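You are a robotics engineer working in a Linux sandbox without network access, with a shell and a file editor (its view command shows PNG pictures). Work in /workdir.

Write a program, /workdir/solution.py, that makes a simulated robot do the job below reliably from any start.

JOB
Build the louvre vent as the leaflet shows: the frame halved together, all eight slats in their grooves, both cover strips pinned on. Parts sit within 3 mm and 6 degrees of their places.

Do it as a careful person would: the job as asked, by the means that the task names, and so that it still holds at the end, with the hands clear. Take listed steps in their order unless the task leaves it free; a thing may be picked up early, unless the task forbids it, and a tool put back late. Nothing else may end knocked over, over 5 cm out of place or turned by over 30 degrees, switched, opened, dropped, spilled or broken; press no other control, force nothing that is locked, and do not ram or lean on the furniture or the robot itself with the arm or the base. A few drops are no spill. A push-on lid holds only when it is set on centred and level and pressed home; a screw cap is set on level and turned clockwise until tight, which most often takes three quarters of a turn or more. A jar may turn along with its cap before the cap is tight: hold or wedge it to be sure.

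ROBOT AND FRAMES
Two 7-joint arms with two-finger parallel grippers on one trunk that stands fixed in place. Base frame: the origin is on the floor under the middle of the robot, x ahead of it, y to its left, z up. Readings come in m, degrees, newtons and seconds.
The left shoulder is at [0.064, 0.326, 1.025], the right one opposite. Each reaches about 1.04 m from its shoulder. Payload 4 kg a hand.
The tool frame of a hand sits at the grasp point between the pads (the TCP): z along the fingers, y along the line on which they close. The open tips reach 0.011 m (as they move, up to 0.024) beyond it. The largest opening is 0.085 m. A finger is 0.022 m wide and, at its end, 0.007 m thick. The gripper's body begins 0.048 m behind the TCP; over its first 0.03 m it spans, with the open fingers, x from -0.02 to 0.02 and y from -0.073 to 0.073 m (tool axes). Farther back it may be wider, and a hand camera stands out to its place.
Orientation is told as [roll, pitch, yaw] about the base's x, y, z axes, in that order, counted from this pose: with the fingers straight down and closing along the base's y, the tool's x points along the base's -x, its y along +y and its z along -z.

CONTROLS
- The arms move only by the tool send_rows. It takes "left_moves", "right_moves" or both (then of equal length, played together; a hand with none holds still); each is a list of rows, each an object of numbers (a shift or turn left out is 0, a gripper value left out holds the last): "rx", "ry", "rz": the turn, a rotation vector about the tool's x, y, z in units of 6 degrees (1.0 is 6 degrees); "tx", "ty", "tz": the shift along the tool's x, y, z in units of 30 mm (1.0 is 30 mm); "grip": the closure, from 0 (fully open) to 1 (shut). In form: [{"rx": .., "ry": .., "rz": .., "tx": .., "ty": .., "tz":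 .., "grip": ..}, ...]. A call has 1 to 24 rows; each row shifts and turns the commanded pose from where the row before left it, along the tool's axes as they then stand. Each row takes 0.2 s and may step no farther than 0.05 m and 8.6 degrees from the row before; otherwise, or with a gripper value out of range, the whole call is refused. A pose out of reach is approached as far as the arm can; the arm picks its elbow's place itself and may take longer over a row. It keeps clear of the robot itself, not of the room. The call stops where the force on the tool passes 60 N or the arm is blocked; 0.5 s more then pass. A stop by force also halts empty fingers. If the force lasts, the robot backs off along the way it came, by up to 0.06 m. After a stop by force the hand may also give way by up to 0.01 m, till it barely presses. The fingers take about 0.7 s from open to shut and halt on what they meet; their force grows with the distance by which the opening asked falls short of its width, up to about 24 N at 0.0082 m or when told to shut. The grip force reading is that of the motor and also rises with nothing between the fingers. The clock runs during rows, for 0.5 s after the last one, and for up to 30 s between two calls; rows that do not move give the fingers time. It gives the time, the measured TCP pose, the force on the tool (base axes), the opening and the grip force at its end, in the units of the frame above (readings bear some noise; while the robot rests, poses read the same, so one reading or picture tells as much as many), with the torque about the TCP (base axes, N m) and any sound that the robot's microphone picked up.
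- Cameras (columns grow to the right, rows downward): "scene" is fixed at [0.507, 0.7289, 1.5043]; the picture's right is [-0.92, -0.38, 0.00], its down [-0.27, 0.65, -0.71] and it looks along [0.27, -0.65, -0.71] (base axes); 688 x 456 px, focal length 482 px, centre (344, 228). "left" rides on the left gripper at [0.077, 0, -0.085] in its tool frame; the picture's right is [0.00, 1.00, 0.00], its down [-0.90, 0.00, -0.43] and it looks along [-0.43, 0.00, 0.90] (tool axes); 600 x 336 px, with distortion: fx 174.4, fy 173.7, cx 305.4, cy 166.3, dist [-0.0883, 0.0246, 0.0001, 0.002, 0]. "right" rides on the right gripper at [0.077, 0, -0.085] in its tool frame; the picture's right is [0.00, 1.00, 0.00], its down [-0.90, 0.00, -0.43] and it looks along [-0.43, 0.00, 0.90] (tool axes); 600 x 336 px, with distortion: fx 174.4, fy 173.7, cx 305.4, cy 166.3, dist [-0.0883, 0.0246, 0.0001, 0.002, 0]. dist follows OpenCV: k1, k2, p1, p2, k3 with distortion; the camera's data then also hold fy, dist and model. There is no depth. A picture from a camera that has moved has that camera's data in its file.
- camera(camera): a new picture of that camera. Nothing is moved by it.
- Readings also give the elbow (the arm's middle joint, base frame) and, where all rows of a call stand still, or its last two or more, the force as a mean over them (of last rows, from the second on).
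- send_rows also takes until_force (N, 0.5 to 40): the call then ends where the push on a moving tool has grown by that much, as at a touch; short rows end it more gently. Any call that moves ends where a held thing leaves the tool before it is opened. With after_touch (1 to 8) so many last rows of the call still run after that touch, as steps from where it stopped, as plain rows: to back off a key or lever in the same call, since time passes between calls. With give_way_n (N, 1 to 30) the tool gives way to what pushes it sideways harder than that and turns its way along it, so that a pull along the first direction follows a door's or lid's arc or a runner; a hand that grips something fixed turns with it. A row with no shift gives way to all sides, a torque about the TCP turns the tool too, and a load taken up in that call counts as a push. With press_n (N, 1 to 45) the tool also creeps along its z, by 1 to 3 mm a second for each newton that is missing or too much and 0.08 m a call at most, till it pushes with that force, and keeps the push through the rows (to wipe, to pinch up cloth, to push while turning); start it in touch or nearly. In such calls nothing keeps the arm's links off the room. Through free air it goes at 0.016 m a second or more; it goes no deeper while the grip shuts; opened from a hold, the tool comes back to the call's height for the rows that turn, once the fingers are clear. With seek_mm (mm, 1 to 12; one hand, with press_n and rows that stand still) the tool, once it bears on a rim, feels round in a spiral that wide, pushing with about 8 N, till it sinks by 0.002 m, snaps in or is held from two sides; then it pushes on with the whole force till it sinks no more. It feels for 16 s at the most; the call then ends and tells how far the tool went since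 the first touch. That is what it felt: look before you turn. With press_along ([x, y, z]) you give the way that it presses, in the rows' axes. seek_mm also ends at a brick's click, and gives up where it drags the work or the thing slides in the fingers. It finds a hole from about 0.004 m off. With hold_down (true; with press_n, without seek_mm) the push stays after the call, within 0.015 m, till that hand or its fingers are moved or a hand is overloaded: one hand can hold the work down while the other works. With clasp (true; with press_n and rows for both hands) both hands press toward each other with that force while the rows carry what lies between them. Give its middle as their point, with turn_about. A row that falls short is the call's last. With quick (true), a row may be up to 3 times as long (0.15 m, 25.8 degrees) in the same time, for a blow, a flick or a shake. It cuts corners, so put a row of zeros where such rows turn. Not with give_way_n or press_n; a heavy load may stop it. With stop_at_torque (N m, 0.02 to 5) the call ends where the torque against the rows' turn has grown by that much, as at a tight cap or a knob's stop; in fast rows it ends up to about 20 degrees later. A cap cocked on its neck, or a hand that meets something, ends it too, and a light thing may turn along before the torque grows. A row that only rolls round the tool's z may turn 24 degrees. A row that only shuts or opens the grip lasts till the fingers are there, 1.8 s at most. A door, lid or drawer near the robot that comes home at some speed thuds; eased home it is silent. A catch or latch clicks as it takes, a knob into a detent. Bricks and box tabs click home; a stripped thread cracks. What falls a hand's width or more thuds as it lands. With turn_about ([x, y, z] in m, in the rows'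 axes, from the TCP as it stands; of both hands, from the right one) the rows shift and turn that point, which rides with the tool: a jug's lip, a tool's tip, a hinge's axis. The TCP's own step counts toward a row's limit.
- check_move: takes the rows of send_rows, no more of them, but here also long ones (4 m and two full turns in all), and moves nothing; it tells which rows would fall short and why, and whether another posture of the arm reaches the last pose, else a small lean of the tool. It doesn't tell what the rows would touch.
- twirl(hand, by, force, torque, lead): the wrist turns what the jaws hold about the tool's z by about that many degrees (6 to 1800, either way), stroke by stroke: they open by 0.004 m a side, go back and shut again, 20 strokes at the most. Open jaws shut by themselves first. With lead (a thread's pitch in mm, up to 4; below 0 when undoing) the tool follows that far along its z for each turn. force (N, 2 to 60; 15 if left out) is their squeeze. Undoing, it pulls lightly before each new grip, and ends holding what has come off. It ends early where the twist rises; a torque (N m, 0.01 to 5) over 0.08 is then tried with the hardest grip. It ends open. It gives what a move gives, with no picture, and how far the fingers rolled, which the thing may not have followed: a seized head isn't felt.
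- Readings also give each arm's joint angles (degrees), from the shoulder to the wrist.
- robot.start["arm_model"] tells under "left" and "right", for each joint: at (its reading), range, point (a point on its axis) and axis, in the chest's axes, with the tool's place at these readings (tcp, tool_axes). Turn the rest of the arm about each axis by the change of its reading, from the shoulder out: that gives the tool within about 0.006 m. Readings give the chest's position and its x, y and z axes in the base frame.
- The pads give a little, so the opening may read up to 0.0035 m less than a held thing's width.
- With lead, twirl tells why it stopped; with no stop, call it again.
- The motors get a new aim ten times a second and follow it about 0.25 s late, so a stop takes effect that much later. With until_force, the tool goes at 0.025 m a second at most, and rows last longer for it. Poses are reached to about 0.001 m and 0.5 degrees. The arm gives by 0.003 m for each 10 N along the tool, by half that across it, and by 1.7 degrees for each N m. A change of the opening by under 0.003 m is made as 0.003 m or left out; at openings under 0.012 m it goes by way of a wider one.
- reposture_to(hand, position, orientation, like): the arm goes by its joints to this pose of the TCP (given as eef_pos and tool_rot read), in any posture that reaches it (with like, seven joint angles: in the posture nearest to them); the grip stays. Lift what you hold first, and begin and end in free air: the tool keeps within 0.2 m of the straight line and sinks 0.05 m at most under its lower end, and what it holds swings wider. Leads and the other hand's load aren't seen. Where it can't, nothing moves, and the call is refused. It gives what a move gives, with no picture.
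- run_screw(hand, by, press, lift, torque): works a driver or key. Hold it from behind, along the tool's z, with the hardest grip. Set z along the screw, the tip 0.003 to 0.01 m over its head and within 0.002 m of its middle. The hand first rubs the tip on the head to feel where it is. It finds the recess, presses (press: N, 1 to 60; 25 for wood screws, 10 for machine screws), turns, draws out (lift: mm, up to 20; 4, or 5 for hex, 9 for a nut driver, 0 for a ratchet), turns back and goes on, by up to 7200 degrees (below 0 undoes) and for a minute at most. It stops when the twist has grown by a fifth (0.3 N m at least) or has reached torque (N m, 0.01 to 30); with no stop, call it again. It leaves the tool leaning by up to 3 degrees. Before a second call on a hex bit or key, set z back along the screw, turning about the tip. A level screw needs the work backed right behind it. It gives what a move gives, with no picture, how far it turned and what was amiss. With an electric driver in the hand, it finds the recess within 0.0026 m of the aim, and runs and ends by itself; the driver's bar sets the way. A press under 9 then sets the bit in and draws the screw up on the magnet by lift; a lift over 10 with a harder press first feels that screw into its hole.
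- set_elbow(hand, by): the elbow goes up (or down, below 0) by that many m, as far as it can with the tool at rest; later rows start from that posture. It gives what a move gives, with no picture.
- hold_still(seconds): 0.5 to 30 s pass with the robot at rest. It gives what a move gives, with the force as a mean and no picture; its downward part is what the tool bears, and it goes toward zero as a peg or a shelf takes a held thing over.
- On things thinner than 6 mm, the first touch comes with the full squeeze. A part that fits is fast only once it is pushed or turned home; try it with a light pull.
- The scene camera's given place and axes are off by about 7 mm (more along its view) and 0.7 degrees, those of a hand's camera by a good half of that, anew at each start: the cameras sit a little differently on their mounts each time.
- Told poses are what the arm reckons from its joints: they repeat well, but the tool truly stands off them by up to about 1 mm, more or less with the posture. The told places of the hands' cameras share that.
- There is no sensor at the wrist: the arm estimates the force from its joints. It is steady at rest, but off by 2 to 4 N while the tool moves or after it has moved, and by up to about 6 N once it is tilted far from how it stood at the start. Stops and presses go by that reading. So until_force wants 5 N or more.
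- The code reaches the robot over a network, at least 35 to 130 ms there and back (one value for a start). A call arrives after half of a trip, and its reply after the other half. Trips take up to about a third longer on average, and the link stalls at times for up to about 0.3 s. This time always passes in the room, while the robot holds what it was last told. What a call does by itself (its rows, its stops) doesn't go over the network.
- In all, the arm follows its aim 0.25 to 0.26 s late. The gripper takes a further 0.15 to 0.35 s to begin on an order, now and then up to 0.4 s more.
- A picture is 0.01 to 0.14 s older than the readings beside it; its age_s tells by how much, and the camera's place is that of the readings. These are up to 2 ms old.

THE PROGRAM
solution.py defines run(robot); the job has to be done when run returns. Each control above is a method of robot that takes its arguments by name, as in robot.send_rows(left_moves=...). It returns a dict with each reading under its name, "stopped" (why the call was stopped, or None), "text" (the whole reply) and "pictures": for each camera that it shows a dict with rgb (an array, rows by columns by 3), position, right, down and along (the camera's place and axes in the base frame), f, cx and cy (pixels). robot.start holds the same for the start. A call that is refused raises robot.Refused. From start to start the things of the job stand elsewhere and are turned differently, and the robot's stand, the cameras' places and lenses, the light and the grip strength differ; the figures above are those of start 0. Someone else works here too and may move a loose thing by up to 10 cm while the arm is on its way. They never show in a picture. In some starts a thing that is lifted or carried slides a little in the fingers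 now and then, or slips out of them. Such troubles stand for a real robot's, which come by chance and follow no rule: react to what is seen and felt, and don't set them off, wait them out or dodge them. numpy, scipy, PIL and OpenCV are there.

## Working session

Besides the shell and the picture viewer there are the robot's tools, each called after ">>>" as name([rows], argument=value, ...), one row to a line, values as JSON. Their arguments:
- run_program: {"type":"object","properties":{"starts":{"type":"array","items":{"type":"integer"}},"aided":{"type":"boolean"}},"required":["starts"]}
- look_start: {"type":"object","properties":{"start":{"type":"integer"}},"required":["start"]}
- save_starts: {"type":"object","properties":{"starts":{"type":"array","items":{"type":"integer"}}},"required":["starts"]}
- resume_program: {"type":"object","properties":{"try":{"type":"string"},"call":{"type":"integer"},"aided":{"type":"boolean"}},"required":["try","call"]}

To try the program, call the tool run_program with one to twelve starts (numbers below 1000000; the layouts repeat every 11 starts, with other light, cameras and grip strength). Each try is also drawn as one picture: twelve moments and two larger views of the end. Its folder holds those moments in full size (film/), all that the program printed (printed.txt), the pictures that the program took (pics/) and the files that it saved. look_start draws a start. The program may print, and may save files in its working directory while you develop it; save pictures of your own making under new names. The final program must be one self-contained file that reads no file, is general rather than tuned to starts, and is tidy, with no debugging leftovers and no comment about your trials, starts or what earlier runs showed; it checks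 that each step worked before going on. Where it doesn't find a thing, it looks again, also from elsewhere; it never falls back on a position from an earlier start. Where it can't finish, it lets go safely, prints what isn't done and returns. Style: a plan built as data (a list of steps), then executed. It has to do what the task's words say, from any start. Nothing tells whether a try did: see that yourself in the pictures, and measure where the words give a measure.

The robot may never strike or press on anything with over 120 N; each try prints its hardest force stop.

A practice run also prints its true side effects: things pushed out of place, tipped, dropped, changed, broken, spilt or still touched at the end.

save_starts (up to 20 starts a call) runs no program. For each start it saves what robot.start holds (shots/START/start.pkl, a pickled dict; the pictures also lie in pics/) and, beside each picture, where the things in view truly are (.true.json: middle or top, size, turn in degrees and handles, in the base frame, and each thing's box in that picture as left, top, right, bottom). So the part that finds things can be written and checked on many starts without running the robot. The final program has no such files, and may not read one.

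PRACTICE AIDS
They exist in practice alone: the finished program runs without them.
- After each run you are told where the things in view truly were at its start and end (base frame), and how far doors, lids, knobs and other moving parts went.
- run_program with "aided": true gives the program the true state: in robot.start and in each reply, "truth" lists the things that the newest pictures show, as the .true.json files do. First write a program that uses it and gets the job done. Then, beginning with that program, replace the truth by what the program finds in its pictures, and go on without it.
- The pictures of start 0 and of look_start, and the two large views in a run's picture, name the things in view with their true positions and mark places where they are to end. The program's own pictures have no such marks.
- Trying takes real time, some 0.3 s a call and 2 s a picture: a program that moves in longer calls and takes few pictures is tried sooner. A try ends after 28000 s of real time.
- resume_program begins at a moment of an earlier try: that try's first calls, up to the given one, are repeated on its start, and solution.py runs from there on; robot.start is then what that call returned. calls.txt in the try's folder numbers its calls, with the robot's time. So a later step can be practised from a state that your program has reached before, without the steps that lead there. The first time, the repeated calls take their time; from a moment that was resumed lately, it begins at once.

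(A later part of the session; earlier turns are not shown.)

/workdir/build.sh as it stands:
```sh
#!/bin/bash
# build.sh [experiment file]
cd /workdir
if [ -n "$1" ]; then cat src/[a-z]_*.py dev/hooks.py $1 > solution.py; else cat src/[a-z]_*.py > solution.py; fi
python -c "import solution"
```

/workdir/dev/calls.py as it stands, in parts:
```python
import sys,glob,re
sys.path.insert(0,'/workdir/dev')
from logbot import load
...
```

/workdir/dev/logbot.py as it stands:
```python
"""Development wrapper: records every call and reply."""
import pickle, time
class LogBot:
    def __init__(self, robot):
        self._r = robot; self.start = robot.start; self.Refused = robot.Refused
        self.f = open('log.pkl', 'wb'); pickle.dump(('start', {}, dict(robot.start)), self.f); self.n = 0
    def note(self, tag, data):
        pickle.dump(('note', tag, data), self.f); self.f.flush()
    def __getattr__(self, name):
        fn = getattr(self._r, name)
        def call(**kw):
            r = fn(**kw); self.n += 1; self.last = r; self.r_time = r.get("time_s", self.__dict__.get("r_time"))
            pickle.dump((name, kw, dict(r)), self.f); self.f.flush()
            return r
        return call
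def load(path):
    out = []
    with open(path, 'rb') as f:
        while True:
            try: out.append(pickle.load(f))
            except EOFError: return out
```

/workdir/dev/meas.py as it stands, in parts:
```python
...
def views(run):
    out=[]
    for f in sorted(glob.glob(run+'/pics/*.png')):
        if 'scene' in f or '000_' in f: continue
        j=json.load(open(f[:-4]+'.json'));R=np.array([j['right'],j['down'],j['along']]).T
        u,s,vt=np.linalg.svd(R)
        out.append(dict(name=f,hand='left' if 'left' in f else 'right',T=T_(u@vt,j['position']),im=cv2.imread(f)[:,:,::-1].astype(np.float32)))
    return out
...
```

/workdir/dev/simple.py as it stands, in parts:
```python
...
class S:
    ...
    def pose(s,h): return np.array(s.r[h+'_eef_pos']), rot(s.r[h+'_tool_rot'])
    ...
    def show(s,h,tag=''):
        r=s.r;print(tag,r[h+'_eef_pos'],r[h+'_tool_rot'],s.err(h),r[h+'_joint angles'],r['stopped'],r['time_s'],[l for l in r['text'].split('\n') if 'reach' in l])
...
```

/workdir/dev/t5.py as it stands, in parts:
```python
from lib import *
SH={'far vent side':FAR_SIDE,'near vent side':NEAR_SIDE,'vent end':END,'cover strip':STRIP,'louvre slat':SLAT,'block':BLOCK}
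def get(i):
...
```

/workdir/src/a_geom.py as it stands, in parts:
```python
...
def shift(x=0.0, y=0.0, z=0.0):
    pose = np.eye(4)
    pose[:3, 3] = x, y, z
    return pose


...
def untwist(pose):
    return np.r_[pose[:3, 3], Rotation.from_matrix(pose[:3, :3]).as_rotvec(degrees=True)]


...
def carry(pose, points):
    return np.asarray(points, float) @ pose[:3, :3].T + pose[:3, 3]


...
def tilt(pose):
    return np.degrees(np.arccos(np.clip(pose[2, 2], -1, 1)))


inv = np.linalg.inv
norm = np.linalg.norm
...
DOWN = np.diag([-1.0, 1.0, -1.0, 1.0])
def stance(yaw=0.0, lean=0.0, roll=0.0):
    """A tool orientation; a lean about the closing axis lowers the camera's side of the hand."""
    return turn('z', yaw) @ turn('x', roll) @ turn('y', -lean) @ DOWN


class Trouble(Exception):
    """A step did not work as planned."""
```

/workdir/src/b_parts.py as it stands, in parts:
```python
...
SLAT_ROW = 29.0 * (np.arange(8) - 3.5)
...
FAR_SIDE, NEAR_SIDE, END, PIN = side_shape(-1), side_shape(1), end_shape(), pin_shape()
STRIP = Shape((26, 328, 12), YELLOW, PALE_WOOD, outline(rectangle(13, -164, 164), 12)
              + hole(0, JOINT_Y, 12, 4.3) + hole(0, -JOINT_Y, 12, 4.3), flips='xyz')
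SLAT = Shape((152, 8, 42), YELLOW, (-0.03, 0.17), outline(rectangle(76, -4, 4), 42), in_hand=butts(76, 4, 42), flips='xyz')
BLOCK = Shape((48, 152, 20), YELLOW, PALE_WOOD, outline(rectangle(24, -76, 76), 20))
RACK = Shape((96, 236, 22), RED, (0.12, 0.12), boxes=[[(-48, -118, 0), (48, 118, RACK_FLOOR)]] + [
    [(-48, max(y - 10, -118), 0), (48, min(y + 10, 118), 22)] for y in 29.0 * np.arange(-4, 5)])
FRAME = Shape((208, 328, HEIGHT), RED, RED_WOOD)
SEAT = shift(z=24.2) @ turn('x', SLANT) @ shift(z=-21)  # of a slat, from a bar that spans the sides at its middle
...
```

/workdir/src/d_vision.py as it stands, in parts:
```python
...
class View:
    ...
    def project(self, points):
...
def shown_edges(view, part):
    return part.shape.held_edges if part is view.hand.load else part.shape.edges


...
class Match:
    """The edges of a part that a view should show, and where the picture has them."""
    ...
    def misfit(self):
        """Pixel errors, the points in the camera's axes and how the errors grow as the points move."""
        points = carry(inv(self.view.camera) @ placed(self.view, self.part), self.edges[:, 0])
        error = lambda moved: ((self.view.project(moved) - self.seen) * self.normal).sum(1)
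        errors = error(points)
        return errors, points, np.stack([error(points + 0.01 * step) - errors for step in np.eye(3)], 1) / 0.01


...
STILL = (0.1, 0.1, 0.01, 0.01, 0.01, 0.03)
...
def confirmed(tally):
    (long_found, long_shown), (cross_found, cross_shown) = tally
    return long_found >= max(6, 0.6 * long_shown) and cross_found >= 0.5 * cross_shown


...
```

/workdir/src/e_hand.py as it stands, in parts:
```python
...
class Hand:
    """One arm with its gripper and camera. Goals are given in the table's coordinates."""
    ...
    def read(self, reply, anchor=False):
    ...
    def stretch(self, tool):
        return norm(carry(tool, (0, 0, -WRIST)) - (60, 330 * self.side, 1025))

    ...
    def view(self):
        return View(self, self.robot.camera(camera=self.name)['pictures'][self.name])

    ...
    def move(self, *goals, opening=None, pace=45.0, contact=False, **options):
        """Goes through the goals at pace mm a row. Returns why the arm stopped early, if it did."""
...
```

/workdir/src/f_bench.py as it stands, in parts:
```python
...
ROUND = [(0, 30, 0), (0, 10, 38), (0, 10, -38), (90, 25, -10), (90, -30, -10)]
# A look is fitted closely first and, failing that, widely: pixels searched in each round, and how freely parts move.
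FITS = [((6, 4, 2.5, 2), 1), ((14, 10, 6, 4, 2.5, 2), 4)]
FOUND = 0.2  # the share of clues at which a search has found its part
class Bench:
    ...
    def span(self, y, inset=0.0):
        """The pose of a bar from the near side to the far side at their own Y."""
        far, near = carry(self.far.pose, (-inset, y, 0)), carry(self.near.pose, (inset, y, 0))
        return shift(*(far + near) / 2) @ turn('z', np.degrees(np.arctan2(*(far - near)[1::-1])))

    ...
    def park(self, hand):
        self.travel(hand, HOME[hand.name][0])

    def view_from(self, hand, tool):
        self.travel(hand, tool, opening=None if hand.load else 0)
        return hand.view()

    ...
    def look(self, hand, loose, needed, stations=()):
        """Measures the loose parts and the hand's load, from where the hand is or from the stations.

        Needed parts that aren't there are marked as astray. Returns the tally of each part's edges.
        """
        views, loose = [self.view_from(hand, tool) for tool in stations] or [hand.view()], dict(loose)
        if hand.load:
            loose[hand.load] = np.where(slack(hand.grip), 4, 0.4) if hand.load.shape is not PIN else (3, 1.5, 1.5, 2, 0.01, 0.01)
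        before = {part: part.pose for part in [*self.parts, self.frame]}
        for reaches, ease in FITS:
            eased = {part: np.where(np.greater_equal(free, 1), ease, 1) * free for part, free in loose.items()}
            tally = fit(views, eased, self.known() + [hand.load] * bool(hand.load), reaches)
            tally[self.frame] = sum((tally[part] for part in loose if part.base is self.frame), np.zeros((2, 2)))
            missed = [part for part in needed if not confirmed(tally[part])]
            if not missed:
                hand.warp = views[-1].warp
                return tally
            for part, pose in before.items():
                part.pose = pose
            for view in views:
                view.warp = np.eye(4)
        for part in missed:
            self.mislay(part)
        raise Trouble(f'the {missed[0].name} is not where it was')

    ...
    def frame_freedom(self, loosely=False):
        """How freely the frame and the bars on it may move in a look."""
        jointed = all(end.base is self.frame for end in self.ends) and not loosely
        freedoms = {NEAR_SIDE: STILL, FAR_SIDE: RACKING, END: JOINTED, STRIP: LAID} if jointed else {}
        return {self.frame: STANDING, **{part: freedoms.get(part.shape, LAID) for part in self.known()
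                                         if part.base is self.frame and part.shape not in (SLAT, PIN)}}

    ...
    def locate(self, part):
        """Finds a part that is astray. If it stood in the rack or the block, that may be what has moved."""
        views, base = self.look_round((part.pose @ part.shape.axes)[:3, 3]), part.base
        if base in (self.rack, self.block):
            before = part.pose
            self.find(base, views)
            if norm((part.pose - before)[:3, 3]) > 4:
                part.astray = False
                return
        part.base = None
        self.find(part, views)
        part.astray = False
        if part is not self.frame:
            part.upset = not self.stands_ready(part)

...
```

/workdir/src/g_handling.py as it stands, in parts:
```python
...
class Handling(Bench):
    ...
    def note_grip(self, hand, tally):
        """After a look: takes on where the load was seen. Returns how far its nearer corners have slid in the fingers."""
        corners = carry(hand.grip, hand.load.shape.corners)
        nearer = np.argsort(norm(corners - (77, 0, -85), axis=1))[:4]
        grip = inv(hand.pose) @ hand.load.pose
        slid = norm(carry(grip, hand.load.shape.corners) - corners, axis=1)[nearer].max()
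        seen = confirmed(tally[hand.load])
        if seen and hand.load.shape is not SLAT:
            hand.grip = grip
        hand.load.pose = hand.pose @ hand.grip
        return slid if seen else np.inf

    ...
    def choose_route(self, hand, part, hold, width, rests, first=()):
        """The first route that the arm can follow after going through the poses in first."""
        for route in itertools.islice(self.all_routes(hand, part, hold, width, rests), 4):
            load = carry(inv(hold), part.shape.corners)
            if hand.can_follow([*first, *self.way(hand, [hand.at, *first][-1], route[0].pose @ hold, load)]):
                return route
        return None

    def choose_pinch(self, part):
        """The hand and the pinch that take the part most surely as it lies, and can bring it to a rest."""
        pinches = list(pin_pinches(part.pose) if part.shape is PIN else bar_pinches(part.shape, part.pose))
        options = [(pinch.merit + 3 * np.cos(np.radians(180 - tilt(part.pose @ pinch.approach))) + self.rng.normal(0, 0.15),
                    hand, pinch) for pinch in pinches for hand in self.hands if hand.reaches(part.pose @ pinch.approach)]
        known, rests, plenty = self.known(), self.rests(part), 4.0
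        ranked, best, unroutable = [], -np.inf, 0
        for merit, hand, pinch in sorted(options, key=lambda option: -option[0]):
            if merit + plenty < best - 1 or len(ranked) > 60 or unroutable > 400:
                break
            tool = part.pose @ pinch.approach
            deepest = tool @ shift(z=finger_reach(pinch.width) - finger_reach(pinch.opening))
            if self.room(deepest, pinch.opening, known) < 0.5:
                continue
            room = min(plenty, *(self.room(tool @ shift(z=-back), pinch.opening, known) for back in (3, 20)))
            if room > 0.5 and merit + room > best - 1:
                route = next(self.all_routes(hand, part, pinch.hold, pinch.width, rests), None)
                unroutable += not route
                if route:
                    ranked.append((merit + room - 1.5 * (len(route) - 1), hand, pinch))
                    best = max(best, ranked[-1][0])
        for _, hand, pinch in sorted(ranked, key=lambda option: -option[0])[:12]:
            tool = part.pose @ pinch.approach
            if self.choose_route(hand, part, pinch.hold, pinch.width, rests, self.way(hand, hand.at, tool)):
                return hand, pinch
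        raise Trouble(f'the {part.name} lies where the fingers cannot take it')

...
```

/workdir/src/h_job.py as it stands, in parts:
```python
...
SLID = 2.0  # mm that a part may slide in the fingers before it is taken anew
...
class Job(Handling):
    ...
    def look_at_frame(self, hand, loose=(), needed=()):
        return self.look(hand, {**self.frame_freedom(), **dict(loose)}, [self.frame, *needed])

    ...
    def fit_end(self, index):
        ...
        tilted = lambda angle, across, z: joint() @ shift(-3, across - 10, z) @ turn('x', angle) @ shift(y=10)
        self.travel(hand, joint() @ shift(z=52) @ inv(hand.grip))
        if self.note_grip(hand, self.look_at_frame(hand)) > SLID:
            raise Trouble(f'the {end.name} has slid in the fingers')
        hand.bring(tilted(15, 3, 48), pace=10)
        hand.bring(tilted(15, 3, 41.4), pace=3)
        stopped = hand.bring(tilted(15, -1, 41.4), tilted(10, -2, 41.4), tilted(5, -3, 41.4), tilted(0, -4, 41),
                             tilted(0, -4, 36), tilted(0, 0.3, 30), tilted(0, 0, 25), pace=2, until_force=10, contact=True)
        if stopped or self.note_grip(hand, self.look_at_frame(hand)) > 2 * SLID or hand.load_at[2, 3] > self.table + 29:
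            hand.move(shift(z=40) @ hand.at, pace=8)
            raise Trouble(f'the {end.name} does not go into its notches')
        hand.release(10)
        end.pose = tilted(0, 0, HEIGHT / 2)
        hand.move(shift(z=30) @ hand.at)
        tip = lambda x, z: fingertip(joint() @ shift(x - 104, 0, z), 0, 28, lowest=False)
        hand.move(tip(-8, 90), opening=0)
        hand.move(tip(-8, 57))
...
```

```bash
        hand.move(tip(2, 41), pace=1, until_force=10, contact=True)
        hand.move(tip(-8, 45), tip(-8, 90))
        if abs(self.press(hand, joint() @ shift(-10, 0, HEIGHT), 23, 12, lean=28)) > 2:
            self.mislay(end)
            raise Trouble(f'the {end.name} has not dropped home')
        end.pose, end.base = joint(), self.frame

    def square_frame(self):
        """The joints' play lets the frame rack, so the side that lags is pushed up by its butt."""
        hand = self.right
        for _ in range(4):
            self.measure_frame()
            skew = self.side_errors(0)[1]
            if abs(skew) < 1.0:
                return
            side = self.near if skew > 0 else self.far
            tip = lambda y: fingertip(side.pose @ shift(0, y - 164, 32), -90, -24, lowest=False)
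            self.travel(hand, tip(-7), 0)
            hand.move(tip(abs(skew)), pace=1, until_force=10, contact=True)
            hand.move(tip(-7))
            side.pose = side.pose @ shift(y=abs(skew))
        raise Trouble('the frame does not come square')

    # ------------------------------------------------------------ the slats

    def seat(self, slat):
        return self.span(SLAT_ROW[-1 - self.slats.index(slat)], 7) @ SEAT

    def seated(self, slat, tally):
        tops = [(-70, 0, 42), (70, 0, 42)]
        return confirmed(tally[slat]) and norm(carry(inv(self.seat(slat)) @ slat.pose, tops) - tops, axis=1).max() < 2.3

    def in_grooves(self, slat):
        """Whether a slat was found in its own grooves."""
        middle = carry(inv(self.seat(slat)) @ slat.pose, (0, 0, 21))
        normal = self.seat(slat)[:3, 1] @ slat.pose[:3, 1]
        return abs(normal) > 0.97 and (abs(middle - (0, 0, 24)) < (4, 3, 6)).all()

    def fit_slat(self, index):
        hand, slat = self.left, self.slats[index]
        seat = lambda across, short: self.seat(slat) @ shift(0, across, short)
        if not self.in_grooves(slat):
            self.make_ready(slat)
            self.pick(hand, slat)
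            self.travel(hand, seat(1.5, 56) @ inv(hand.grip))
            if self.note_grip(hand, self.look_at_frame(hand)) > SLID:
                raise Trouble(f'the {slat.name} has slid in the fingers')
            hand.bring(seat(1.5, 51), pace=10)
            stopped = hand.bring(seat(1.5, 45), seat(-1, 45), seat(-0.8, 37), pace=2, until_force=10, contact=True)
            short = 24 if slat is self.slats[-1] else 12
            if (stopped or self.note_grip(hand, self.look_at_frame(hand)) > SLID
                    or hand.bring(seat(-0.3, short), pace=3, until_force=10, contact=True)):
                hand.bring(seat(0, 62), pace=6, contact=True)
                raise Trouble(f'the {slat.name} does not go into its grooves')
            hand.release(5)
            hand.move(seat(0, 45) @ USUAL[SLAT][0], pace=15)
        slat.base, slat.upset = self.frame, False
        for pressed in (False, True):
            if pressed:
                self.travel(hand, fingertip(seat(0, 72), 0, 20))
                self.press(hand, seat(0, 42), 22, 10)
            slat.pose = self.seat(slat)
            self.travel(hand, self.level(slat.pose, 90) @ stance(0, 28))
            if self.seated(slat, self.look_at_frame(hand, {slat: GROOVED})):
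                return
        self.mislay(slat)
        raise Trouble(f'the {slat.name} does not lie home in its grooves')

    def check_slats(self):
        tally = self.measure_frame(dict.fromkeys(self.slats, GROOVED))
        for slat in self.slats:
            if not self.seated(slat, tally):
                self.done.discard(slat.name)
                raise Trouble(f'the {slat.name} has shifted')

    # ------------------------------------------------------------ the cover strips and their pins

    def fit_strip(self, index):
        hand, strip = self.right, self.strips[index]
        place = lambda z: self.strip_side(strip).pose @ shift(z=HEIGHT + z)
        self.make_ready(strip)
        self.pick(hand, strip)
        self.travel(hand, place(12) @ inv(hand.grip))
        if self.note_grip(hand, self.look_at_frame(hand)) == np.inf:
            raise Trouble(f'the {strip.name} has slid in the fingers')
        hand.bring(place(3), pace=10)
        hand.bring(place(-0.7), pace=3, contact=True)
        hand.release(14)
        strip.pose, strip.base = self.level(strip.pose, HEIGHT), self.frame
        hand.move(shift(z=50) @ hand.at)
        self.look_at_frame(hand, {strip: STANDING}, [strip])
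        holes = [(0, -JOINT_Y, 0), (0, JOINT_Y, 0)]
        if abs(carry(inv(place(0)) @ strip.pose, holes) - holes).max() > 1.6:
            raise Trouble(f'the holes of the {strip.name} are not over those of the frame')

    def sink(self, hand, mouth, hops, above, depth):
        """Lowers the held pin into a hole, lifting it and trying beside wherever it bears. Returns the offset that did."""
        for hop in hops:
            tool = lambda z: mouth @ shift(*hop, z) @ inv(hand.grip)
            hand.move(tool(above), pace=10, contact=above < 5)
            if hand.feel(tool(-depth)) < 2.2:
                return shift(*hop)
            hand.move(tool(above), contact=True)
        hand.move(shift(z=25) @ hand.at, pace=10)
        raise Trouble(f'the {hand.load.name} does not find its hole')

    def fit_pin(self, index):
        pin = self.pins[index]
        strip, end, y = self.pin_joint(pin)
        if pin.upset and not self.holder(pin):
            self.take_anyhow(pin)
        elif not self.holder(pin):
            self.pick(self.left, pin)
        hand = self.holder(pin)
        route = self.choose_route(hand, pin, inv(hand.grip), hand.width, self.rests(pin))
        if not route:
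            self.put_aside(hand)
            raise Trouble(f'the {pin.name} cannot be brought to its hole')
        over = lambda point: shift(*point) @ turn('z', heading(route[0].pose))
        self.travel(hand, over(carry(strip.pose, (0, y, 34))) @ inv(hand.grip))
        self.note_grip(hand, self.look_at_frame(hand, needed=[strip]))
        joint = carry(end.pose, (np.copysign(JOINT_X, 0.5 - self.strips.index(strip)), 0, HEIGHT))
        hop = self.sink(hand, over(carry(strip.pose, (0, y, 12))), STRIP_HOPS, 6, 7)
        self.sink(hand, over(joint) @ hop, END_HOPS, 4, HEIGHT - PIN_LET_GO)
        hand.release(10)
        pin.pose, pin.base, pin.upset = shift(*joint - 14 * UP), self.frame, False
        hand.move(shift(z=30) @ hand.at, pace=15)
        head, yaw = pin.pose @ shift(z=38), heading(self.rests(pin)[0])
        self.travel(self.left, fingertip(head @ shift(z=24), yaw, 20), 0)
        if not any(abs(self.press(self.left, head, 16, force, yaw)) < 1.7 for force in (10, 25)):
            self.mislay(pin)
            raise Trouble(f'the {pin.name} is not home')

    def withdraw(self):
        for hand in self.hands:
            self.park(hand)

    def let_go(self):
        """Puts down whatever is held and takes the hands away."""
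        for hand in self.hands:
            for action in (self.put_aside, self.set_down, self.park):
                if hand.load or action == self.park:
                    try:
                        action(hand)
                    except (Trouble, hand.robot.Refused) as trouble:
                        print(f'While letting go: {trouble}')


# ---------------------------------------------------------------- the plan

TRIES = 8
PLAN = [('survey', Job.survey),
        ('far side', Job.lay_far_side),
        ('near side', Job.lay_near_side),
        *[(f'end {i + 1}', Job.fit_end, i) for i in range(2)],
        ('squaring the frame', Job.square_frame),
        *[(f'slat {i + 1}', Job.fit_slat, i) for i in range(8)],
        ('checking the slats', Job.check_slats),
        ('squaring the louvre', Job.square_frame),
        *[(f'cover strip {i + 1}', Job.fit_strip, i) for i in range(2)],
        *[(f'pin {i + 1}', Job.fit_pin, i) for i in range(4)],
        ('last check', Job.square_frame),
        ('withdrawing', Job.withdraw)]


def execute(job, plan, mishaps):
    """Always runs the first step that is not done; a step that fails, or is undone by a later one, comes again."""
    tries = dict.fromkeys((name for name, *_ in plan), 0)
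    while pending := [step for step in plan if step[0] not in job.done]:
        name, action, *arguments = pending[0]
        tries[name] += 1
        if tries[name] > TRIES:
            job.let_go()
            print('Not done:', ', '.join(name for name, *_ in pending))
            return
        try:
            job.tidy_up(name)
            action(job, *arguments)
            job.done.add(name)
        except mishaps as trouble:
            print(f'{name}: {trouble}')
    print('The louvre vent is built.')


def run(robot):
    execute(Job(robot), PLAN, (Trouble, robot.Refused))
E
./build.sh && wc -l solution.py
```

```text
1635 solution.py
```

```bash
cd /workdir; cp dev/hooks.py dev/hooks_v1.py; cat > dev/hooks.py <<'E'


# ================================================================ development hooks
import sys, pickle, os, time, traceback, builtins
sys.path.insert(0,'/workdir/dev')
from logbot import LogBot
np.set_printoptions(precision=2,suppress=True,linewidth=200)
BOT=[None];JOB=[None];QUIET=[False]
SHAPES=dict(FAR_SIDE=FAR_SIDE,NEAR_SIDE=NEAR_SIDE,END=END,STRIP=STRIP,SLAT=SLAT,PIN=PIN,BLOCK=BLOCK,RACK=RACK,FRAME=FRAME)
def N():return BOT[0].n if BOT[0] else 0
def log(*a):
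    if QUIET[0]:return
    with open('dev.txt','a') as f:builtins.print(f'[{N()}]',*a,file=f)
def print(*a):
    builtins.print(f'[{N()}]',*a);log('PRINT',*a)
def bright(view,scale=1.5):
    im=(255*(view.lens['rgb']/255.)**.75).astype(np.uint8)[...,::-1];return cv2.resize(im,None,fx=scale,fy=scale,interpolation=cv2.INTER_CUBIC)
def dot(im,u,c,scale,r=9):cv2.circle(im,tuple(((u+.5)*scale*8-4).astype(int)),r,c,-1,cv2.LINE_AA,3)
def draw(view,parts,loose,scale=1.5,reach=2):
    im=bright(view,scale)
    c,_=cv2.findContours(cv2.resize(view.free,None,fx=scale,fy=scale,interpolation=0),cv2.RETR_LIST,cv2.CHAIN_APPROX_NONE);cv2.drawContours(im,c,-1,(255,128,0),1)
    for p in [p for p in loose if len(shown_edges(view,p))]:
        m=Match(view,p,parts,reach)
        if not len(m.edges):continue
        e,P,_=m.misfit()
        for u,w,ee in zip(view.project(P),m.weight,e):dot(im,u,(0,255,0) if w>.3 and abs(ee)<1 else (0,0,255),scale)
    return im[::-1,::-1].copy()
def overlay(v,shape,pose):
    im=bright(v,1);r=shape.skin;r=r[np.cross(r[:,3:6],r[:,6:9]).any(1)]
    for u in v.project(carry(inv(v.camera)@v.warp@pose,r[:,:3])):dot(im,u,(255,0,0),1,3 if shape is PIN else 8)
    return im[::-1,::-1]
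KEY={FAR_SIDE:'far',NEAR_SIDE:'near',END:'vent end',STRIP:'strip',SLAT:'slat',PIN:'pin'}
def true_error(shape,pose,T=None):
    T=T or (getattr(BOT[0],'last',{}) or {}).get('truth') or []
    c=(pose@shape.axes)[:3,3];E=[(np.array(t['centre'])*1000-c,t) for t in T if KEY.get(shape,'?') in t['name']]
    if not E:return ''
    e,t=min(E,key=lambda e:norm(e[0]));return f"TRUE {(e@pose[:3,:3]).round(1)}"+(f" BIG at {t['centre']} yaw {t['yaw']} tilt {t.get('tilt')}" if norm(e)>2.5 else '')
_fit=fit
def fit(views,loose,parts,*a,**k):
    before={p:p.pose for p in loose};tally=_fit(views,loose,parts,*a,**k)
    if QUIET[0]:return tally
    if len(views)<3:cv2.imwrite(f'fit{N():04d}.jpg',np.vstack([draw(v,parts,loose) for v in views]))
    v=views[-1];log('fit',v.hand.name,len(views),'warp',untwist(inv(v.camera)@v.warp@v.camera),a[:1])
    if len(views)>2:return tally
    for p in loose:
        held=p is v.hand.load
        log('      ',p.name,'HELD' if held else '',untwist(inv(before[p])@p.pose),tally[p].astype(int).tolist(),'' if confirmed(tally[p]) or p.shape is FRAME else 'missed',true_error(p.shape,inv(v.warp)@p.pose if held else p.pose))
    return tally
_search=search
def search(views,shape,known,table,spots,rng,upright=False):
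    t=time.time();pose,share=_search(views,shape,known,table,spots,rng,upright)
    if QUIET[0]:return pose,share
    T=[t for v in views for t in getattr(v,'truth',None) or []]
    log('SEARCH',len(views),len(spots),'share %.2f'%share,(pose@shape.axes)[:3,3],'tilt %.0f'%tilt(pose),'%.0fs'%(time.time()-t),true_error(shape,pose,T))
    ims=[overlay(v,shape,pose) for v in views[-6:]];ims+=[ims[0]*0]*(len(ims)%2)
    cv2.imwrite(f'search{N():04d}_{int(t)%1000}.jpg',np.vstack([np.hstack(ims[i:i+2]) for i in range(0,len(ims),2)]));return pose,share
def traced(cls,name,show=lambda r:r):
    f=getattr(cls,name)
    def g(self,*a,**k):
        t=time.time();r=f(self,*a,**k);log(name.upper(),show(r),*(['%.0fs'%(time.time()-t)] if time.time()-t>5 else []));return r
    setattr(cls,name,g)
traced(Job,'note_grip',lambda r:'%.1f'%r);traced(Job,'press',lambda r:'%.1f'%r);traced(Job,'side_errors');traced(Job,'stands_ready');traced(Job,'sink',lambda r:r[:2,3])
traced(Hand,'feel',lambda r:'%.1f'%r);traced(Hand,'can_follow');traced(Job,'seated')
traced(Job,'choose_pinch',lambda r:(r[0].name,round(r[1].merit,1),r[1].width,r[1].opening,untwist(r[1].approach@DOWN),untwist(r[1].hold@DOWN)))
traced(Job,'choose_route',lambda r:r and [l.pose[:3,3].round() for l in r])
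_view=Hand.view
def _v(self):
    v=_view(self);v.truth=BOT[0].last.get('truth');return v
Hand.view=_v
_move=Hand.move
def _logged(self,*goals,**kw):
    s=_move(self,*goals,**kw)
    log('  move',self.name,self.pose[:3,3].round(1),'err',(self.pose-self.warp@goals[-1])[:3,3],'F',self.force,'w %.1f'%self.width,'st %d'%self.stretch(self.pose),s or '')
    return s
Hand.move=_logged
class Saver(pickle.Pickler):
    def persistent_id(s,o):
        if isinstance(o,Shape):return next(k for k,v in SHAPES.items() if v is o)
        if o is BOT[0]:return 'BOT'
        if isinstance(o,type) and o.__name__ in('Job','Hand','Part'):return o.__name__
class Loader(pickle.Unpickler):
    def persistent_load(s,k):return BOT[0] if k=='BOT' else globals()[k]
def save(job,tag=''):
    with open(f'state{N():04d}.pkl','wb') as f:Saver(f).dump(job)
    log('====',tag)
def begin(robot,path=None):
    BOT[0]=LogBot(robot)
    if not path:JOB[0]=Job(BOT[0]);return JOB[0]
    JOB[0]=Loader(open(path,'rb')).load();BOT[0].n=int(path[-8:-4]);return JOB[0]
def saving(plan):
    def wrap(name,f):
        def g(job,*a):
            log('---- begin',name);f(job,*a);job.done.add(name);save(job,name)
        return g
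    return [(name,wrap(name,f),*a) for name,f,*a in plan]
def verdict(job):
    """Compares the truth of the last pictures with the leaflet."""
    T={}
    for y in(-60,60):
        job.view_from(job.right,job.span(y)@shift(z=130)@stance(-90,-20))
        for t in BOT[0].last.get('truth') or []:T[t['name'],tuple(t['centre'])]=t
    T=list(T.values());job.park(job.right)
    if not T:return
    F=job.near.pose@shift(80);want=[(FAR_SIDE,F@shift(80)),(NEAR_SIDE,F@shift(-80))]+[(END,F@shift(y=y)) for y in(-140,140)]+[(SLAT,F@shift(y=y)@SEAT) for y in SLAT_ROW]+[(STRIP,F@shift(x,0,44)) for x in(-80,80)]+[(PIN,F@shift(x,y,30)) for x in(-80,80) for y in(-140,140)]
    out=[]
    for sh,p in want:
        c=(p@sh.axes)[:3,3];d=[norm(np.array(t['centre'])*1000-c) for t in T if KEY[sh] in t['name']];out.append('%.1f'%min(d) if d and min(d)<25 else '?')
    print('VERDICT',' '.join(out))
def run_plan(robot,path=None,plan=PLAN,check=True):
    job=begin(robot,path)
    try:
        execute(job,saving(plan),(Trouble,robot.Refused))
        if check and 'withdrawing' in job.done:verdict(job)
    except Exception:print(traceback.format_exc()[-1500:])
    return job
E
cat > dev/full.py <<'E'
def run(robot):run_plan(robot)
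E
./build.sh dev/full.py
```

```text
(no output)
```

>>> run_program(starts=[3], aided=true)

```text
start 3: the program ran to its end; ended at 357 s after 243 calls; force stops 0; side effects: none; picture: runs/020_start3/film.png
truly, at the start (base frame, m): far vent side middle [0.775, 0.002, 0.762], turned -91.0 degrees; near vent side middle [0.631, -0.016, 0.762], turned -90.0 degrees; vent end middle [0.732, -0.232, 0.762], turned -86.0 degrees; cover strip middle [0.811, -0.351, 0.746], turned 1.0 degrees; vent end middle [0.739, -0.277, 0.762], turned -89.0 degrees; cover strip middle [0.767, -0.419, 0.746], turned 4.0 degrees; louvre slat middle [0.778, 0.46, 0.769], turned -94.0 degrees; louvre slat middle [0.776, 0.431, 0.769], turned -94.0 degrees; louvre slat middle [0.774, 0.403, 0.769], turned -94.0 degrees; louvre slat middle [0.772, 0.374, 0.769], turned -94.0 degrees; louvre slat middle [0.77, 0.345, 0.769], turned -94.0 degrees; louvre slat middle [0.768, 0.316, 0.769], turned -94.0 degrees; louvre slat middle [0.766, 0.287, 0.769], turned -94.0 degrees; louvre slat middle [0.764, 0.258, 0.769], turned -94.0 degrees; headed pin middle [0.613, 0.386, 0.769], turned -76.0 degrees; headed pin middle [0.623, 0.349, 0.769], turned -76.0 degrees
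truly, at the end (base frame, m): far vent side middle [0.731, 0.033, 0.762], turned -96.0 degrees; near vent side middle [0.571, 0.049, 0.762], turned -96.0 degrees; vent end middle [0.733, -0.233, 0.762], turned -87.0 degrees; cover strip middle [0.811, -0.351, 0.746], turned 1.0 degrees; vent end middle [0.739, -0.277, 0.762], turned -89.0 degrees; cover strip middle [0.767, -0.419, 0.746], turned 4.0 degrees; louvre slat middle [0.778, 0.46, 0.769], turned -94.0 degrees; louvre slat middle [0.776, 0.431, 0.769], turned -94.0 degrees; louvre slat middle [0.774, 0.403, 0.769], turned -94.0 degrees; louvre slat middle [0.772, 0.374, 0.769], turned -94.0 degrees; louvre slat middle [0.77, 0.345, 0.769], turned -94.0 degrees; louvre slat middle [0.768, 0.316, 0.769], turned -94.0 degrees; louvre slat middle [0.766, 0.287, 0.769], turned -94.0 degrees; louvre slat middle [0.764, 0.258, 0.769], turned -94.0 degrees; headed pin middle [0.613, 0.386, 0.769], turned -76.0 degrees; headed pin middle [0.623, 0.349, 0.769], turned -76.0 degrees
[72] end 1: the end 1 does not go into its notches
[95] end 1: the end 1 has slid in the fingers
[117] end 1: the end 1 has slid in the fingers
[139] end 1: the end 1 has slid in the fingers
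[162] end 1: the end 1 has slid in the fingers
[184] end 1: the end 1 has slid in the fingers
[206] end 1: the end 1 has slid in the fingers
[229] end 1: the end 1 has slid in the fingers
[243] Not done: end 1, end 2, squaring the frame, slat 1, slat 2, slat 3, slat 4, slat 5, slat 6, slat 7, slat 8, checking the slats, squaring the louvre, cover strip 1, cover strip 2, pin 1, pin 2, pin 3, pin 4, last check, withdrawing
```

```bash
cd /workdir; grep -v "  move" runs/020_start3/dev.txt | head -75 | cut -c1-170; grep "  move" runs/020_start3/dev.txt | sed -n 11,24p
```

```text
[0] ---- begin survey
[21] fit left 9 warp [-0.1   0.05 -0.02  0.02 -0.02 -0.08] ((12, 9, 6, 4, 2.5, 2),)
[29] FEEL 8.1
[30] fit left 9 warp [ 0.22  0.    0.06  0.04 -0.09 -0.07] ((5, 3, 2, 2),)
[30] ==== survey
[30] ---- begin far side
[32] fit right 1 warp [ 0.04  0.02 -0.53 -0.04  0.01 -0.  ] ((6, 4, 2.5, 2),)
[32]        far side  [ 0.33 -0.63  0.   -0.    0.   -0.01] [[115, 115], [53, 53]]  TRUE [-0.   0.4  0. ]
[38] fit right 1 warp [ 0. -0.  0.  0.  0. -0.] ((6, 4, 2.5, 2),)
[38]        far side HELD [ 0.27 -0.69 -0.51 -0.28  0.19  0.01] [[60, 60], [26, 26]]  TRUE [-0.2 -0.  -1.3]
[38] NOTE_GRIP 0.8
[43] fit right 1 warp [ 0.01  0.01 -0.78 -0.03 -0.   -0.  ] ((6, 4, 2.5, 2),)
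[43]        far side  [ 0.19  0.49  0.   -0.    0.    0.04] [[113, 113], [53, 53]]  TRUE [-0.1  0.2  0. ]
[43] ==== far side
[43] ---- begin near side
[45] fit right 1 warp [ 0.01  0.02 -0.19 -0.01  0.   -0.  ] ((6, 4, 2.5, 2),)
[45]        near side  [ 0.45 -0.57  0.   -0.   -0.    0.04] [[111, 111], [52, 52]]  TRUE [ 0.1 -0.1  0. ]
[51] fit right 1 warp [-0.01  0.01 -0.46 -0.06  0.12  0.  ] ((6, 4, 2.5, 2),)
[51]        far side  [-0.37  0.36  0.   -0.   -0.    0.04] [[98, 98], [38, 42]]  TRUE [ 0.2 -0.2  0. ]
[51]        near side HELD [ 0.28  1.13 -1.28  0.29  0.2   0.04] [[54, 55], [21, 21]]  TRUE [-0.  -0.1  0.8]
[51] NOTE_GRIP 2.4
[56] fit right 1 warp [ 0.    0.04 -0.75 -0.06  0.02  0.  ] ((6, 4, 2.5, 2),)
[56]        near side  [ 0.08 -0.84  0.    0.   -0.   -0.44] [[105, 105], [52, 52]]  TRUE [-0.   0.2  0. ]
[56]        far side  [-0.14 -0.12 -0.   -0.   -0.   -0.01] [[102, 102], [45, 49]]  TRUE [ 0.4 -0.1  0. ]
[56] ==== near side
[56] ---- begin end 1
[60] fit right 2 warp [-0.01 -0.06 -0.42 -0.   -0.02  0.04] ((6, 4, 2.5, 2),)
[60]        frame  [ 0.19 -0.02  0.   -0.    0.   -0.07] [[0, 0], [0, 0]]  
[60]        far side  [ 0.33 -0.02  0.   -0.    0.   -0.08] [[187, 187], [84, 84]]  TRUE [ 0.  -0.1  0. ]
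[60]        near side  [ 0.07 -0.01  0.   -0.    0.   -0.11] [[184, 184], [84, 84]]  TRUE [-0.1  0.2  0. ]
[60] SIDE_ERRORS [-0.81  0.82]
[62] fit right 1 warp [ 0.01  0.18 -0.13 -0.02  0.   -0.  ] ((6, 4, 2.5, 2),)
[62]        end 1  [-0.16  0.43  0.   -0.    0.   -0.12] [[72, 82], [17, 22]]  TRUE [-0.4 -0.5  0. ]
[67] fit right 1 warp [ 0.01 -0.03  0.    0.01 -0.01 -0.02] ((6, 4, 2.5, 2),)
[67]        frame  [-0.65  0.7  -0.   -0.    0.   -0.08] [[0, 0], [0, 0]]  
[67]        far side  [-1.    0.76 -0.   -0.   -0.   -0.22] [[90, 96], [33, 54]]  TRUE [ 1.  -0.8  0. ]
[67]        near side  [-0.37  0.71  0.   -0.    0.   -0.  ] [[74, 74], [35, 35]]  TRUE [ 0.3 -0.5  0. ]
[67]        end 1 HELD [ 0.7   0.13  0.26 -0.21 -0.3  -0.22] [[19, 31], [33, 53]]  TRUE [-0.4 -0.6 -0.3]
[67] NOTE_GRIP 1.0
[71] fit right 1 warp [ 0.04  0.52 -0.39 -0.02 -0.03 -0.05] ((6, 4, 2.5, 2),)
[71]        frame  [0.2  1.44 0.   0.   0.   0.03] [[0, 0], [0, 0]]  
[71]        far side  [ 0.2   1.82 -0.    0.    0.   -0.05] [[57, 66], [29, 42]]  TRUE [ 1.7 -1.5  0. ]
[71]        near side  [0.2  1.23 0.   0.   0.   0.  ] [[60, 66], [28, 29]]  TRUE [-0.  -0.8  0. ]
[71]        end 1 HELD [-0.41 -0.02  0.31  0.08  0.06 -0.02] [[15, 31], [48, 53]] missed TRUE [0.1 0.4 0.2]
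[71] NOTE_GRIP inf
[72] PRINT end 1: the end 1 does not go into its notches
[73] CAN_FOLLOW True
[73] CHOOSE_ROUTE [array([ 733., -232.,  740.])]
[81] FEEL 4.8 5s
[84] ---- begin end 1
[88] fit right 2 warp [-0.14  0.18 -0.26 -0.04  0.03 -0.01] ((6, 4, 2.5, 2),)
[88]        frame  [ 0.82 -0.9   0.   -0.   -0.    0.11] [[0, 0], [0, 0]]  
[88]        far side  [ 1.5  -1.3   0.   -0.   -0.    0.42] [[187, 187], [84, 84]]  TRUE [ 0.2 -0.2  0. ]
[88]        near side  [ 0.23 -0.6  -0.   -0.   -0.    0.04] [[183, 183], [84, 84]]  TRUE [-0.2 -0.2  0. ]
[88] SIDE_ERRORS [-0.44  0.49]
[90] fit right 1 warp [-0.    0.22 -0.18 -0.04 -0.   -0.  ] ((6, 4, 2.5, 2),)
[90]        end 1  [-0.5  -0.26  0.   -0.   -0.    0.15] [[74, 82], [17, 22]]  TRUE [-0.   0.2  0. ]
[95] fit right 1 warp [ 0.01  0.24 -0.19 -0.01 -0.05 -0.07] ((6, 4, 2.5, 2),)
[95]        frame  [-0.33  0.58  0.   -0.    0.   -0.1 ] [[0, 0], [0, 0]]  
[95]        far side  [-0.63  0.71 -0.   -0.   -0.   -0.29] [[89, 95], [35, 54]]  TRUE [ 0.9 -0.9  0. ]
[95]        near side  [-0.06  0.5   0.   -0.    0.   -0.04] [[75, 76], [35, 35]]  TRUE [-0.2 -0.7  0. ]
[95]        end 1 HELD [ 0.62 -0.13 -0.3   0.04  0.05 -0.28] [[15, 30], [30, 52]] missed TRUE [-0.5 -0.1  0. ]
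[95] NOTE_GRIP inf
[95] PRINT end 1: the end 1 has slid in the fingers
[96] CAN_FOLLOW True
[96] CHOOSE_ROUTE [array([ 733., -232.,  740.])]
[103] FEEL 5.5
[106] ---- begin end 1
[110] fit right 2 warp [ 0.17  0.01 -0.09 -0.05  0.01  0.02] ((6, 4, 2.5, 2),)
[110]        frame  [ 0.39 -0.74  0.   -0.    0.    0.07] [[0, 0], [0, 0]]  
[110]        far side  [ 0.73 -0.92  0.   -0.    0.    0.24] [[186, 186], [84, 84]]  TRUE [ 0.1 -0.   0. ]
[110]        near side  [ 0.11 -0.64  0.   -0.    0.    0.01] [[184, 184], [84, 84]]  TRUE [-0.3 -0.1  0. ]
[110] SIDE_ERRORS [-0.36  0.52]
[112] fit right 1 warp [-0.    0.12 -0.09 -0.02 -0.   -0.  ] ((6, 4, 2.5, 2),)
[112]        end 1  [ 0.06 -0.06  0.   -0.    0.   -0.16] [[71, 82], [17, 22]]  TRUE [ 0.4 -0.1  0. ]
[22]   move left [ 481.   359.8 1020.7] err [ 1.  -0.2  0.7] F [ 0.7 -0.2  0.2] w 0.0 st 521 
[23]   move right [627.9 -50.8 816. ] err [0.03 0.09 0.11] F [-2.6  0.9  0.2] w 0.0 st 609 
[24]   move right [627.9 -51.  814.3] err [ 0.07 -0.11 -0.18] F [-1.8 -1.3 -0.2] w 0.0 st 608 
[25]   move right [627.9 -50.9 813.2] err [ 0.07 -0.01  0.12] F [-2.5 -0.2  0.2] w 0.0 st 608 
[26]   move right [628.  -50.8 812. ] err [0.16 0.09 0.32] F [-1.2 -1.2 -1.2] w 0.0 st 608 
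[27]   move right [627.8 -50.9 810.2] err [-0.04 -0.01 -0.08] F [-1.6 -0.4 -0.2] w 0.0 st 608 
[28]   move right [628.1 -50.9 810. ] err [ 0.25 -0.01  1.12] F [-1.4  0.1  1.6] w 0.0 st 607 
[29]   move right [628.1 -50.9 810. ] err [ 0.25 -0.01  2.52] F [-2.  -0.2  3.6] w 0.0 st 608 
[30]   move right [628.1 -51.6 840.6] err [ 0.23 -0.71  0.71] F [-3.2 -0.4 -0.5] w 0.0 st 612 
[31]   move right [765.8 -67.9 838.2] err [-0.46 -0.59 -0.15] F [-3.7  0.1  0.2] w 44.4 st 703 
[33]   move right [768.  -67.8 813.8] err [-0.34  0.29 -0.17] F [-2.  -0.5  0.9] w 44.4 st 702 
[34]   move right [770.3 -68.9 783.5] err [-0.13 -0.74 -0.55] F [-1.4  1.1 -0.2] w 44.4 st 702 
[36]   move right [769.8 -68.  789.8] err [-1.   0.3 -0.4] F [-1.3 -0.5 -0.9] w 20.0 st 703 
[37]   move right [722.7 -38.6 788.9] err [ 0.49 -0.    0.01] F [-0.5  0.7 -1.9] w 20.0 st 671 
```

```bash
cd /workdir; cat fits.py mont.py; python fits.py 020 67 71
```

```text
import sys,glob,cv2,numpy as np
run=sorted(glob.glob(f'/workdir/runs/{sys.argv[1]}*'))[-1]
ims=[];N=sys.argv[2:];cols=1 if len(N)==1 else 2 if len(N)<=4 else 3
for n in N:
    im=cv2.imread(f'{run}/fit{int(n):04d}.jpg')
    if cols==3:im=cv2.resize(im,(600,336),interpolation=cv2.INTER_AREA)
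    cv2.putText(im,n,(5,20),0,.7,(0,255,255),2);ims.append(im)
while len(ims)%cols:ims.append(ims[0]*0)
cv2.imwrite('/workdir/v/a.png',np.vstack([np.hstack(ims[i:i+cols]) for i in range(0,len(ims),cols)]))
import cv2,numpy as np,sys
def mont(files,out,cols=2,scale=1.0,flip=True):
    ims=[]
    for f in files:
        im=cv2.imread(f)
        if flip and 'scene' not in f: im=im[::-1,::-1].copy()
        im=cv2.resize(im,None,fx=scale,fy=scale,interpolation=cv2.INTER_CUBIC)
        cv2.putText(im,f.split('/')[-1],(5,15),0,0.5,(0,255,255),1)
        ims.append(im)
    h=max(i.shape[0] for i in ims); w=max(i.shape[1] for i in ims)
    ims=[cv2.copyMakeBorder(i,0,h-i.shape[0],0,w-i.shape[1],0) for i in ims]
    while len(ims)%cols: ims.append(ims[0]*0)
    cv2.imwrite(out,np.vstack([np.hstack(ims[i:i+cols]) for i in range(0,len(ims),cols)]))
if __name__=='__main__':
    mont(sys.argv[4:],sys.argv[1],int(sys.argv[2]),float(sys.argv[3]))
```

View /workdir/v/a.png

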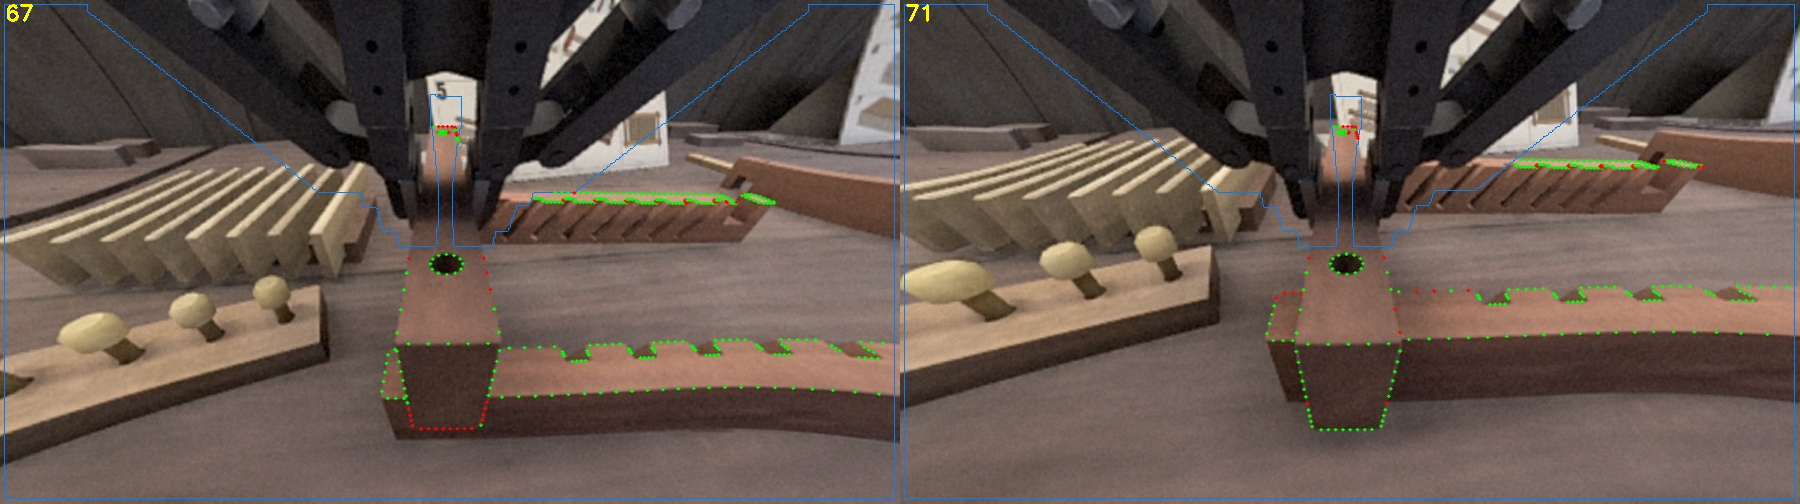

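```bash
cd /workdir; python - <<'E'
def sub(f,a,b,n=1):
    s=open(f).read();assert s.count(a)>=1,(f,a);open(f,'w').write(s.replace(a,b))
sub('src/g_handling.py',"seen = confirmed(tally[hand.load])","found, shown = tally[hand.load].sum(0)\n        seen = found > 0.4 * shown")
sub('src/f_bench.py','''# A look is fitted closely first and, failing that, widely: pixels searched in each round, and how freely parts move.
FITS = [((6, 4, 2.5, 2), 1), ((14, 10, 6, 4, 2.5, 2), 4)]''','''# A look is fitted closely first and, failing that, widely: pixels searched in each round, and the least freedom.
FITS = [((6, 4, 2.5, 2), 0), ((14, 10, 6, 4, 2.5, 2), (10, 10, 0, 0, 0, 4))]''')
sub('src/f_bench.py','''        for reaches, ease in FITS:
            eased = {part: np.where(np.greater_equal(free, 1), ease, 1) * free for part, free in loose.items()}
''','''        for reaches, least in FITS:
            eased = {part: free if part.base in loose or part is hand.load else np.maximum(free, least)
                     for part, free in loose.items()}
''')
sub('src/h_job.py','''        if self.note_grip(hand, self.look_at_frame(hand)) > SLID:
            raise Trouble(f'the {end.name} has slid''','''        still = dict.fromkeys(self.frame_freedom(), STILL)
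        if self.note_grip(hand, self.look_at_frame(hand, still)) > SLID:
            raise Trouble(f'the {end.name} has slid''')
sub('src/h_job.py',"self.note_grip(hand, self.look_at_frame(hand)) > 2 * SLID","self.note_grip(hand, self.look(hand, {}, [])) > 2 * SLID")
E
cat > dev/sub.py <<'E'
def sub(f,a,b):
    f='/workdir/'+(f if '/' in f else __import__('glob').glob('/workdir/src/'+f+'*')[0][9:])
    s=open(f).read();assert s.count(a)==1,(f,s.count(a),a);open(f,'w').write(s.replace(a,b))
E
./build.sh dev/full.py
```

```text
(no output)
```

>>> run_program(starts=[3], aided=true)

```text
start 3: the program ran to its end; ended at 430 s after 241 calls; force stops 0; side effects: none; picture: runs/021_start3/film.png
truly, at the start (base frame, m): far vent side middle [0.775, 0.002, 0.762], turned -91.0 degrees; near vent side middle [0.631, -0.016, 0.762], turned -90.0 degrees; vent end middle [0.732, -0.232, 0.762], turned -86.0 degrees; cover strip middle [0.811, -0.351, 0.746], turned 1.0 degrees; vent end middle [0.739, -0.277, 0.762], turned -89.0 degrees; cover strip middle [0.767, -0.419, 0.746], turned 4.0 degrees; louvre slat middle [0.778, 0.46, 0.769], turned -94.0 degrees; louvre slat middle [0.776, 0.431, 0.769], turned -94.0 degrees; louvre slat middle [0.774, 0.403, 0.769], turned -94.0 degrees; louvre slat middle [0.772, 0.374, 0.769], turned -94.0 degrees; louvre slat middle [0.77, 0.345, 0.769], turned -94.0 degrees; louvre slat middle [0.768, 0.316, 0.769], turned -94.0 degrees; louvre slat middle [0.766, 0.287, 0.769], turned -94.0 degrees; louvre slat middle [0.764, 0.258, 0.769], turned -94.0 degrees; headed pin middle [0.613, 0.386, 0.769], turned -76.0 degrees; headed pin middle [0.623, 0.349, 0.769], turned -76.0 degrees
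truly, at the end (base frame, m): far vent side middle [0.732, 0.033, 0.762], turned -96.0 degrees; near vent side middle [0.572, 0.05, 0.762], turned -96.0 degrees; vent end middle [0.666, 0.181, 0.762], turned -96.0 degrees; cover strip middle [0.811, -0.351, 0.746], turned 1.0 degrees; vent end middle [0.638, -0.098, 0.762], turned -96.0 degrees; cover strip middle [0.767, -0.419, 0.746], turned 4.0 degrees; louvre slat middle [0.778, 0.46, 0.769], turned -94.0 degrees; louvre slat middle [0.776, 0.431, 0.769], turned -94.0 degrees; louvre slat middle [0.774, 0.403, 0.769], turned -94.0 degrees; louvre slat middle [0.772, 0.374, 0.769], turned -94.0 degrees; louvre slat middle [0.77, 0.345, 0.769], turned -94.0 degrees; louvre slat middle [0.768, 0.316, 0.769], turned -94.0 degrees; louvre slat middle [0.766, 0.287, 0.769], turned -94.0 degrees; louvre slat middle [0.764, 0.258, 0.769], turned -94.0 degrees; headed pin middle [0.613, 0.386, 0.769], turned -76.0 degrees; headed pin middle [0.623, 0.349, 0.769], turned -76.0 degrees
[85] end 2: the sides do not stand square to each other
[127] squaring the frame: the end 2 is not where it was
[143] squaring the frame: the end 2 is not where it was
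[159] squaring the frame: the end 2 is not where it was
[175] squaring the frame: the end 2 is not where it was
[191] squaring the frame: the end 2 is not where it was
[207] squaring the frame: the end 2 is not where it was
[223] squaring the frame: the end 2 is not where it was
[239] squaring the frame: the end 2 is not where it was
[241] Not done: squaring the frame, slat 1, slat 2, slat 3, slat 4, slat 5, slat 6, slat 7, slat 8, checking the slats, squaring the louvre, cover strip 1, cover strip 2, pin 1, pin 2, pin 3, pin 4, last check, withdrawing
```

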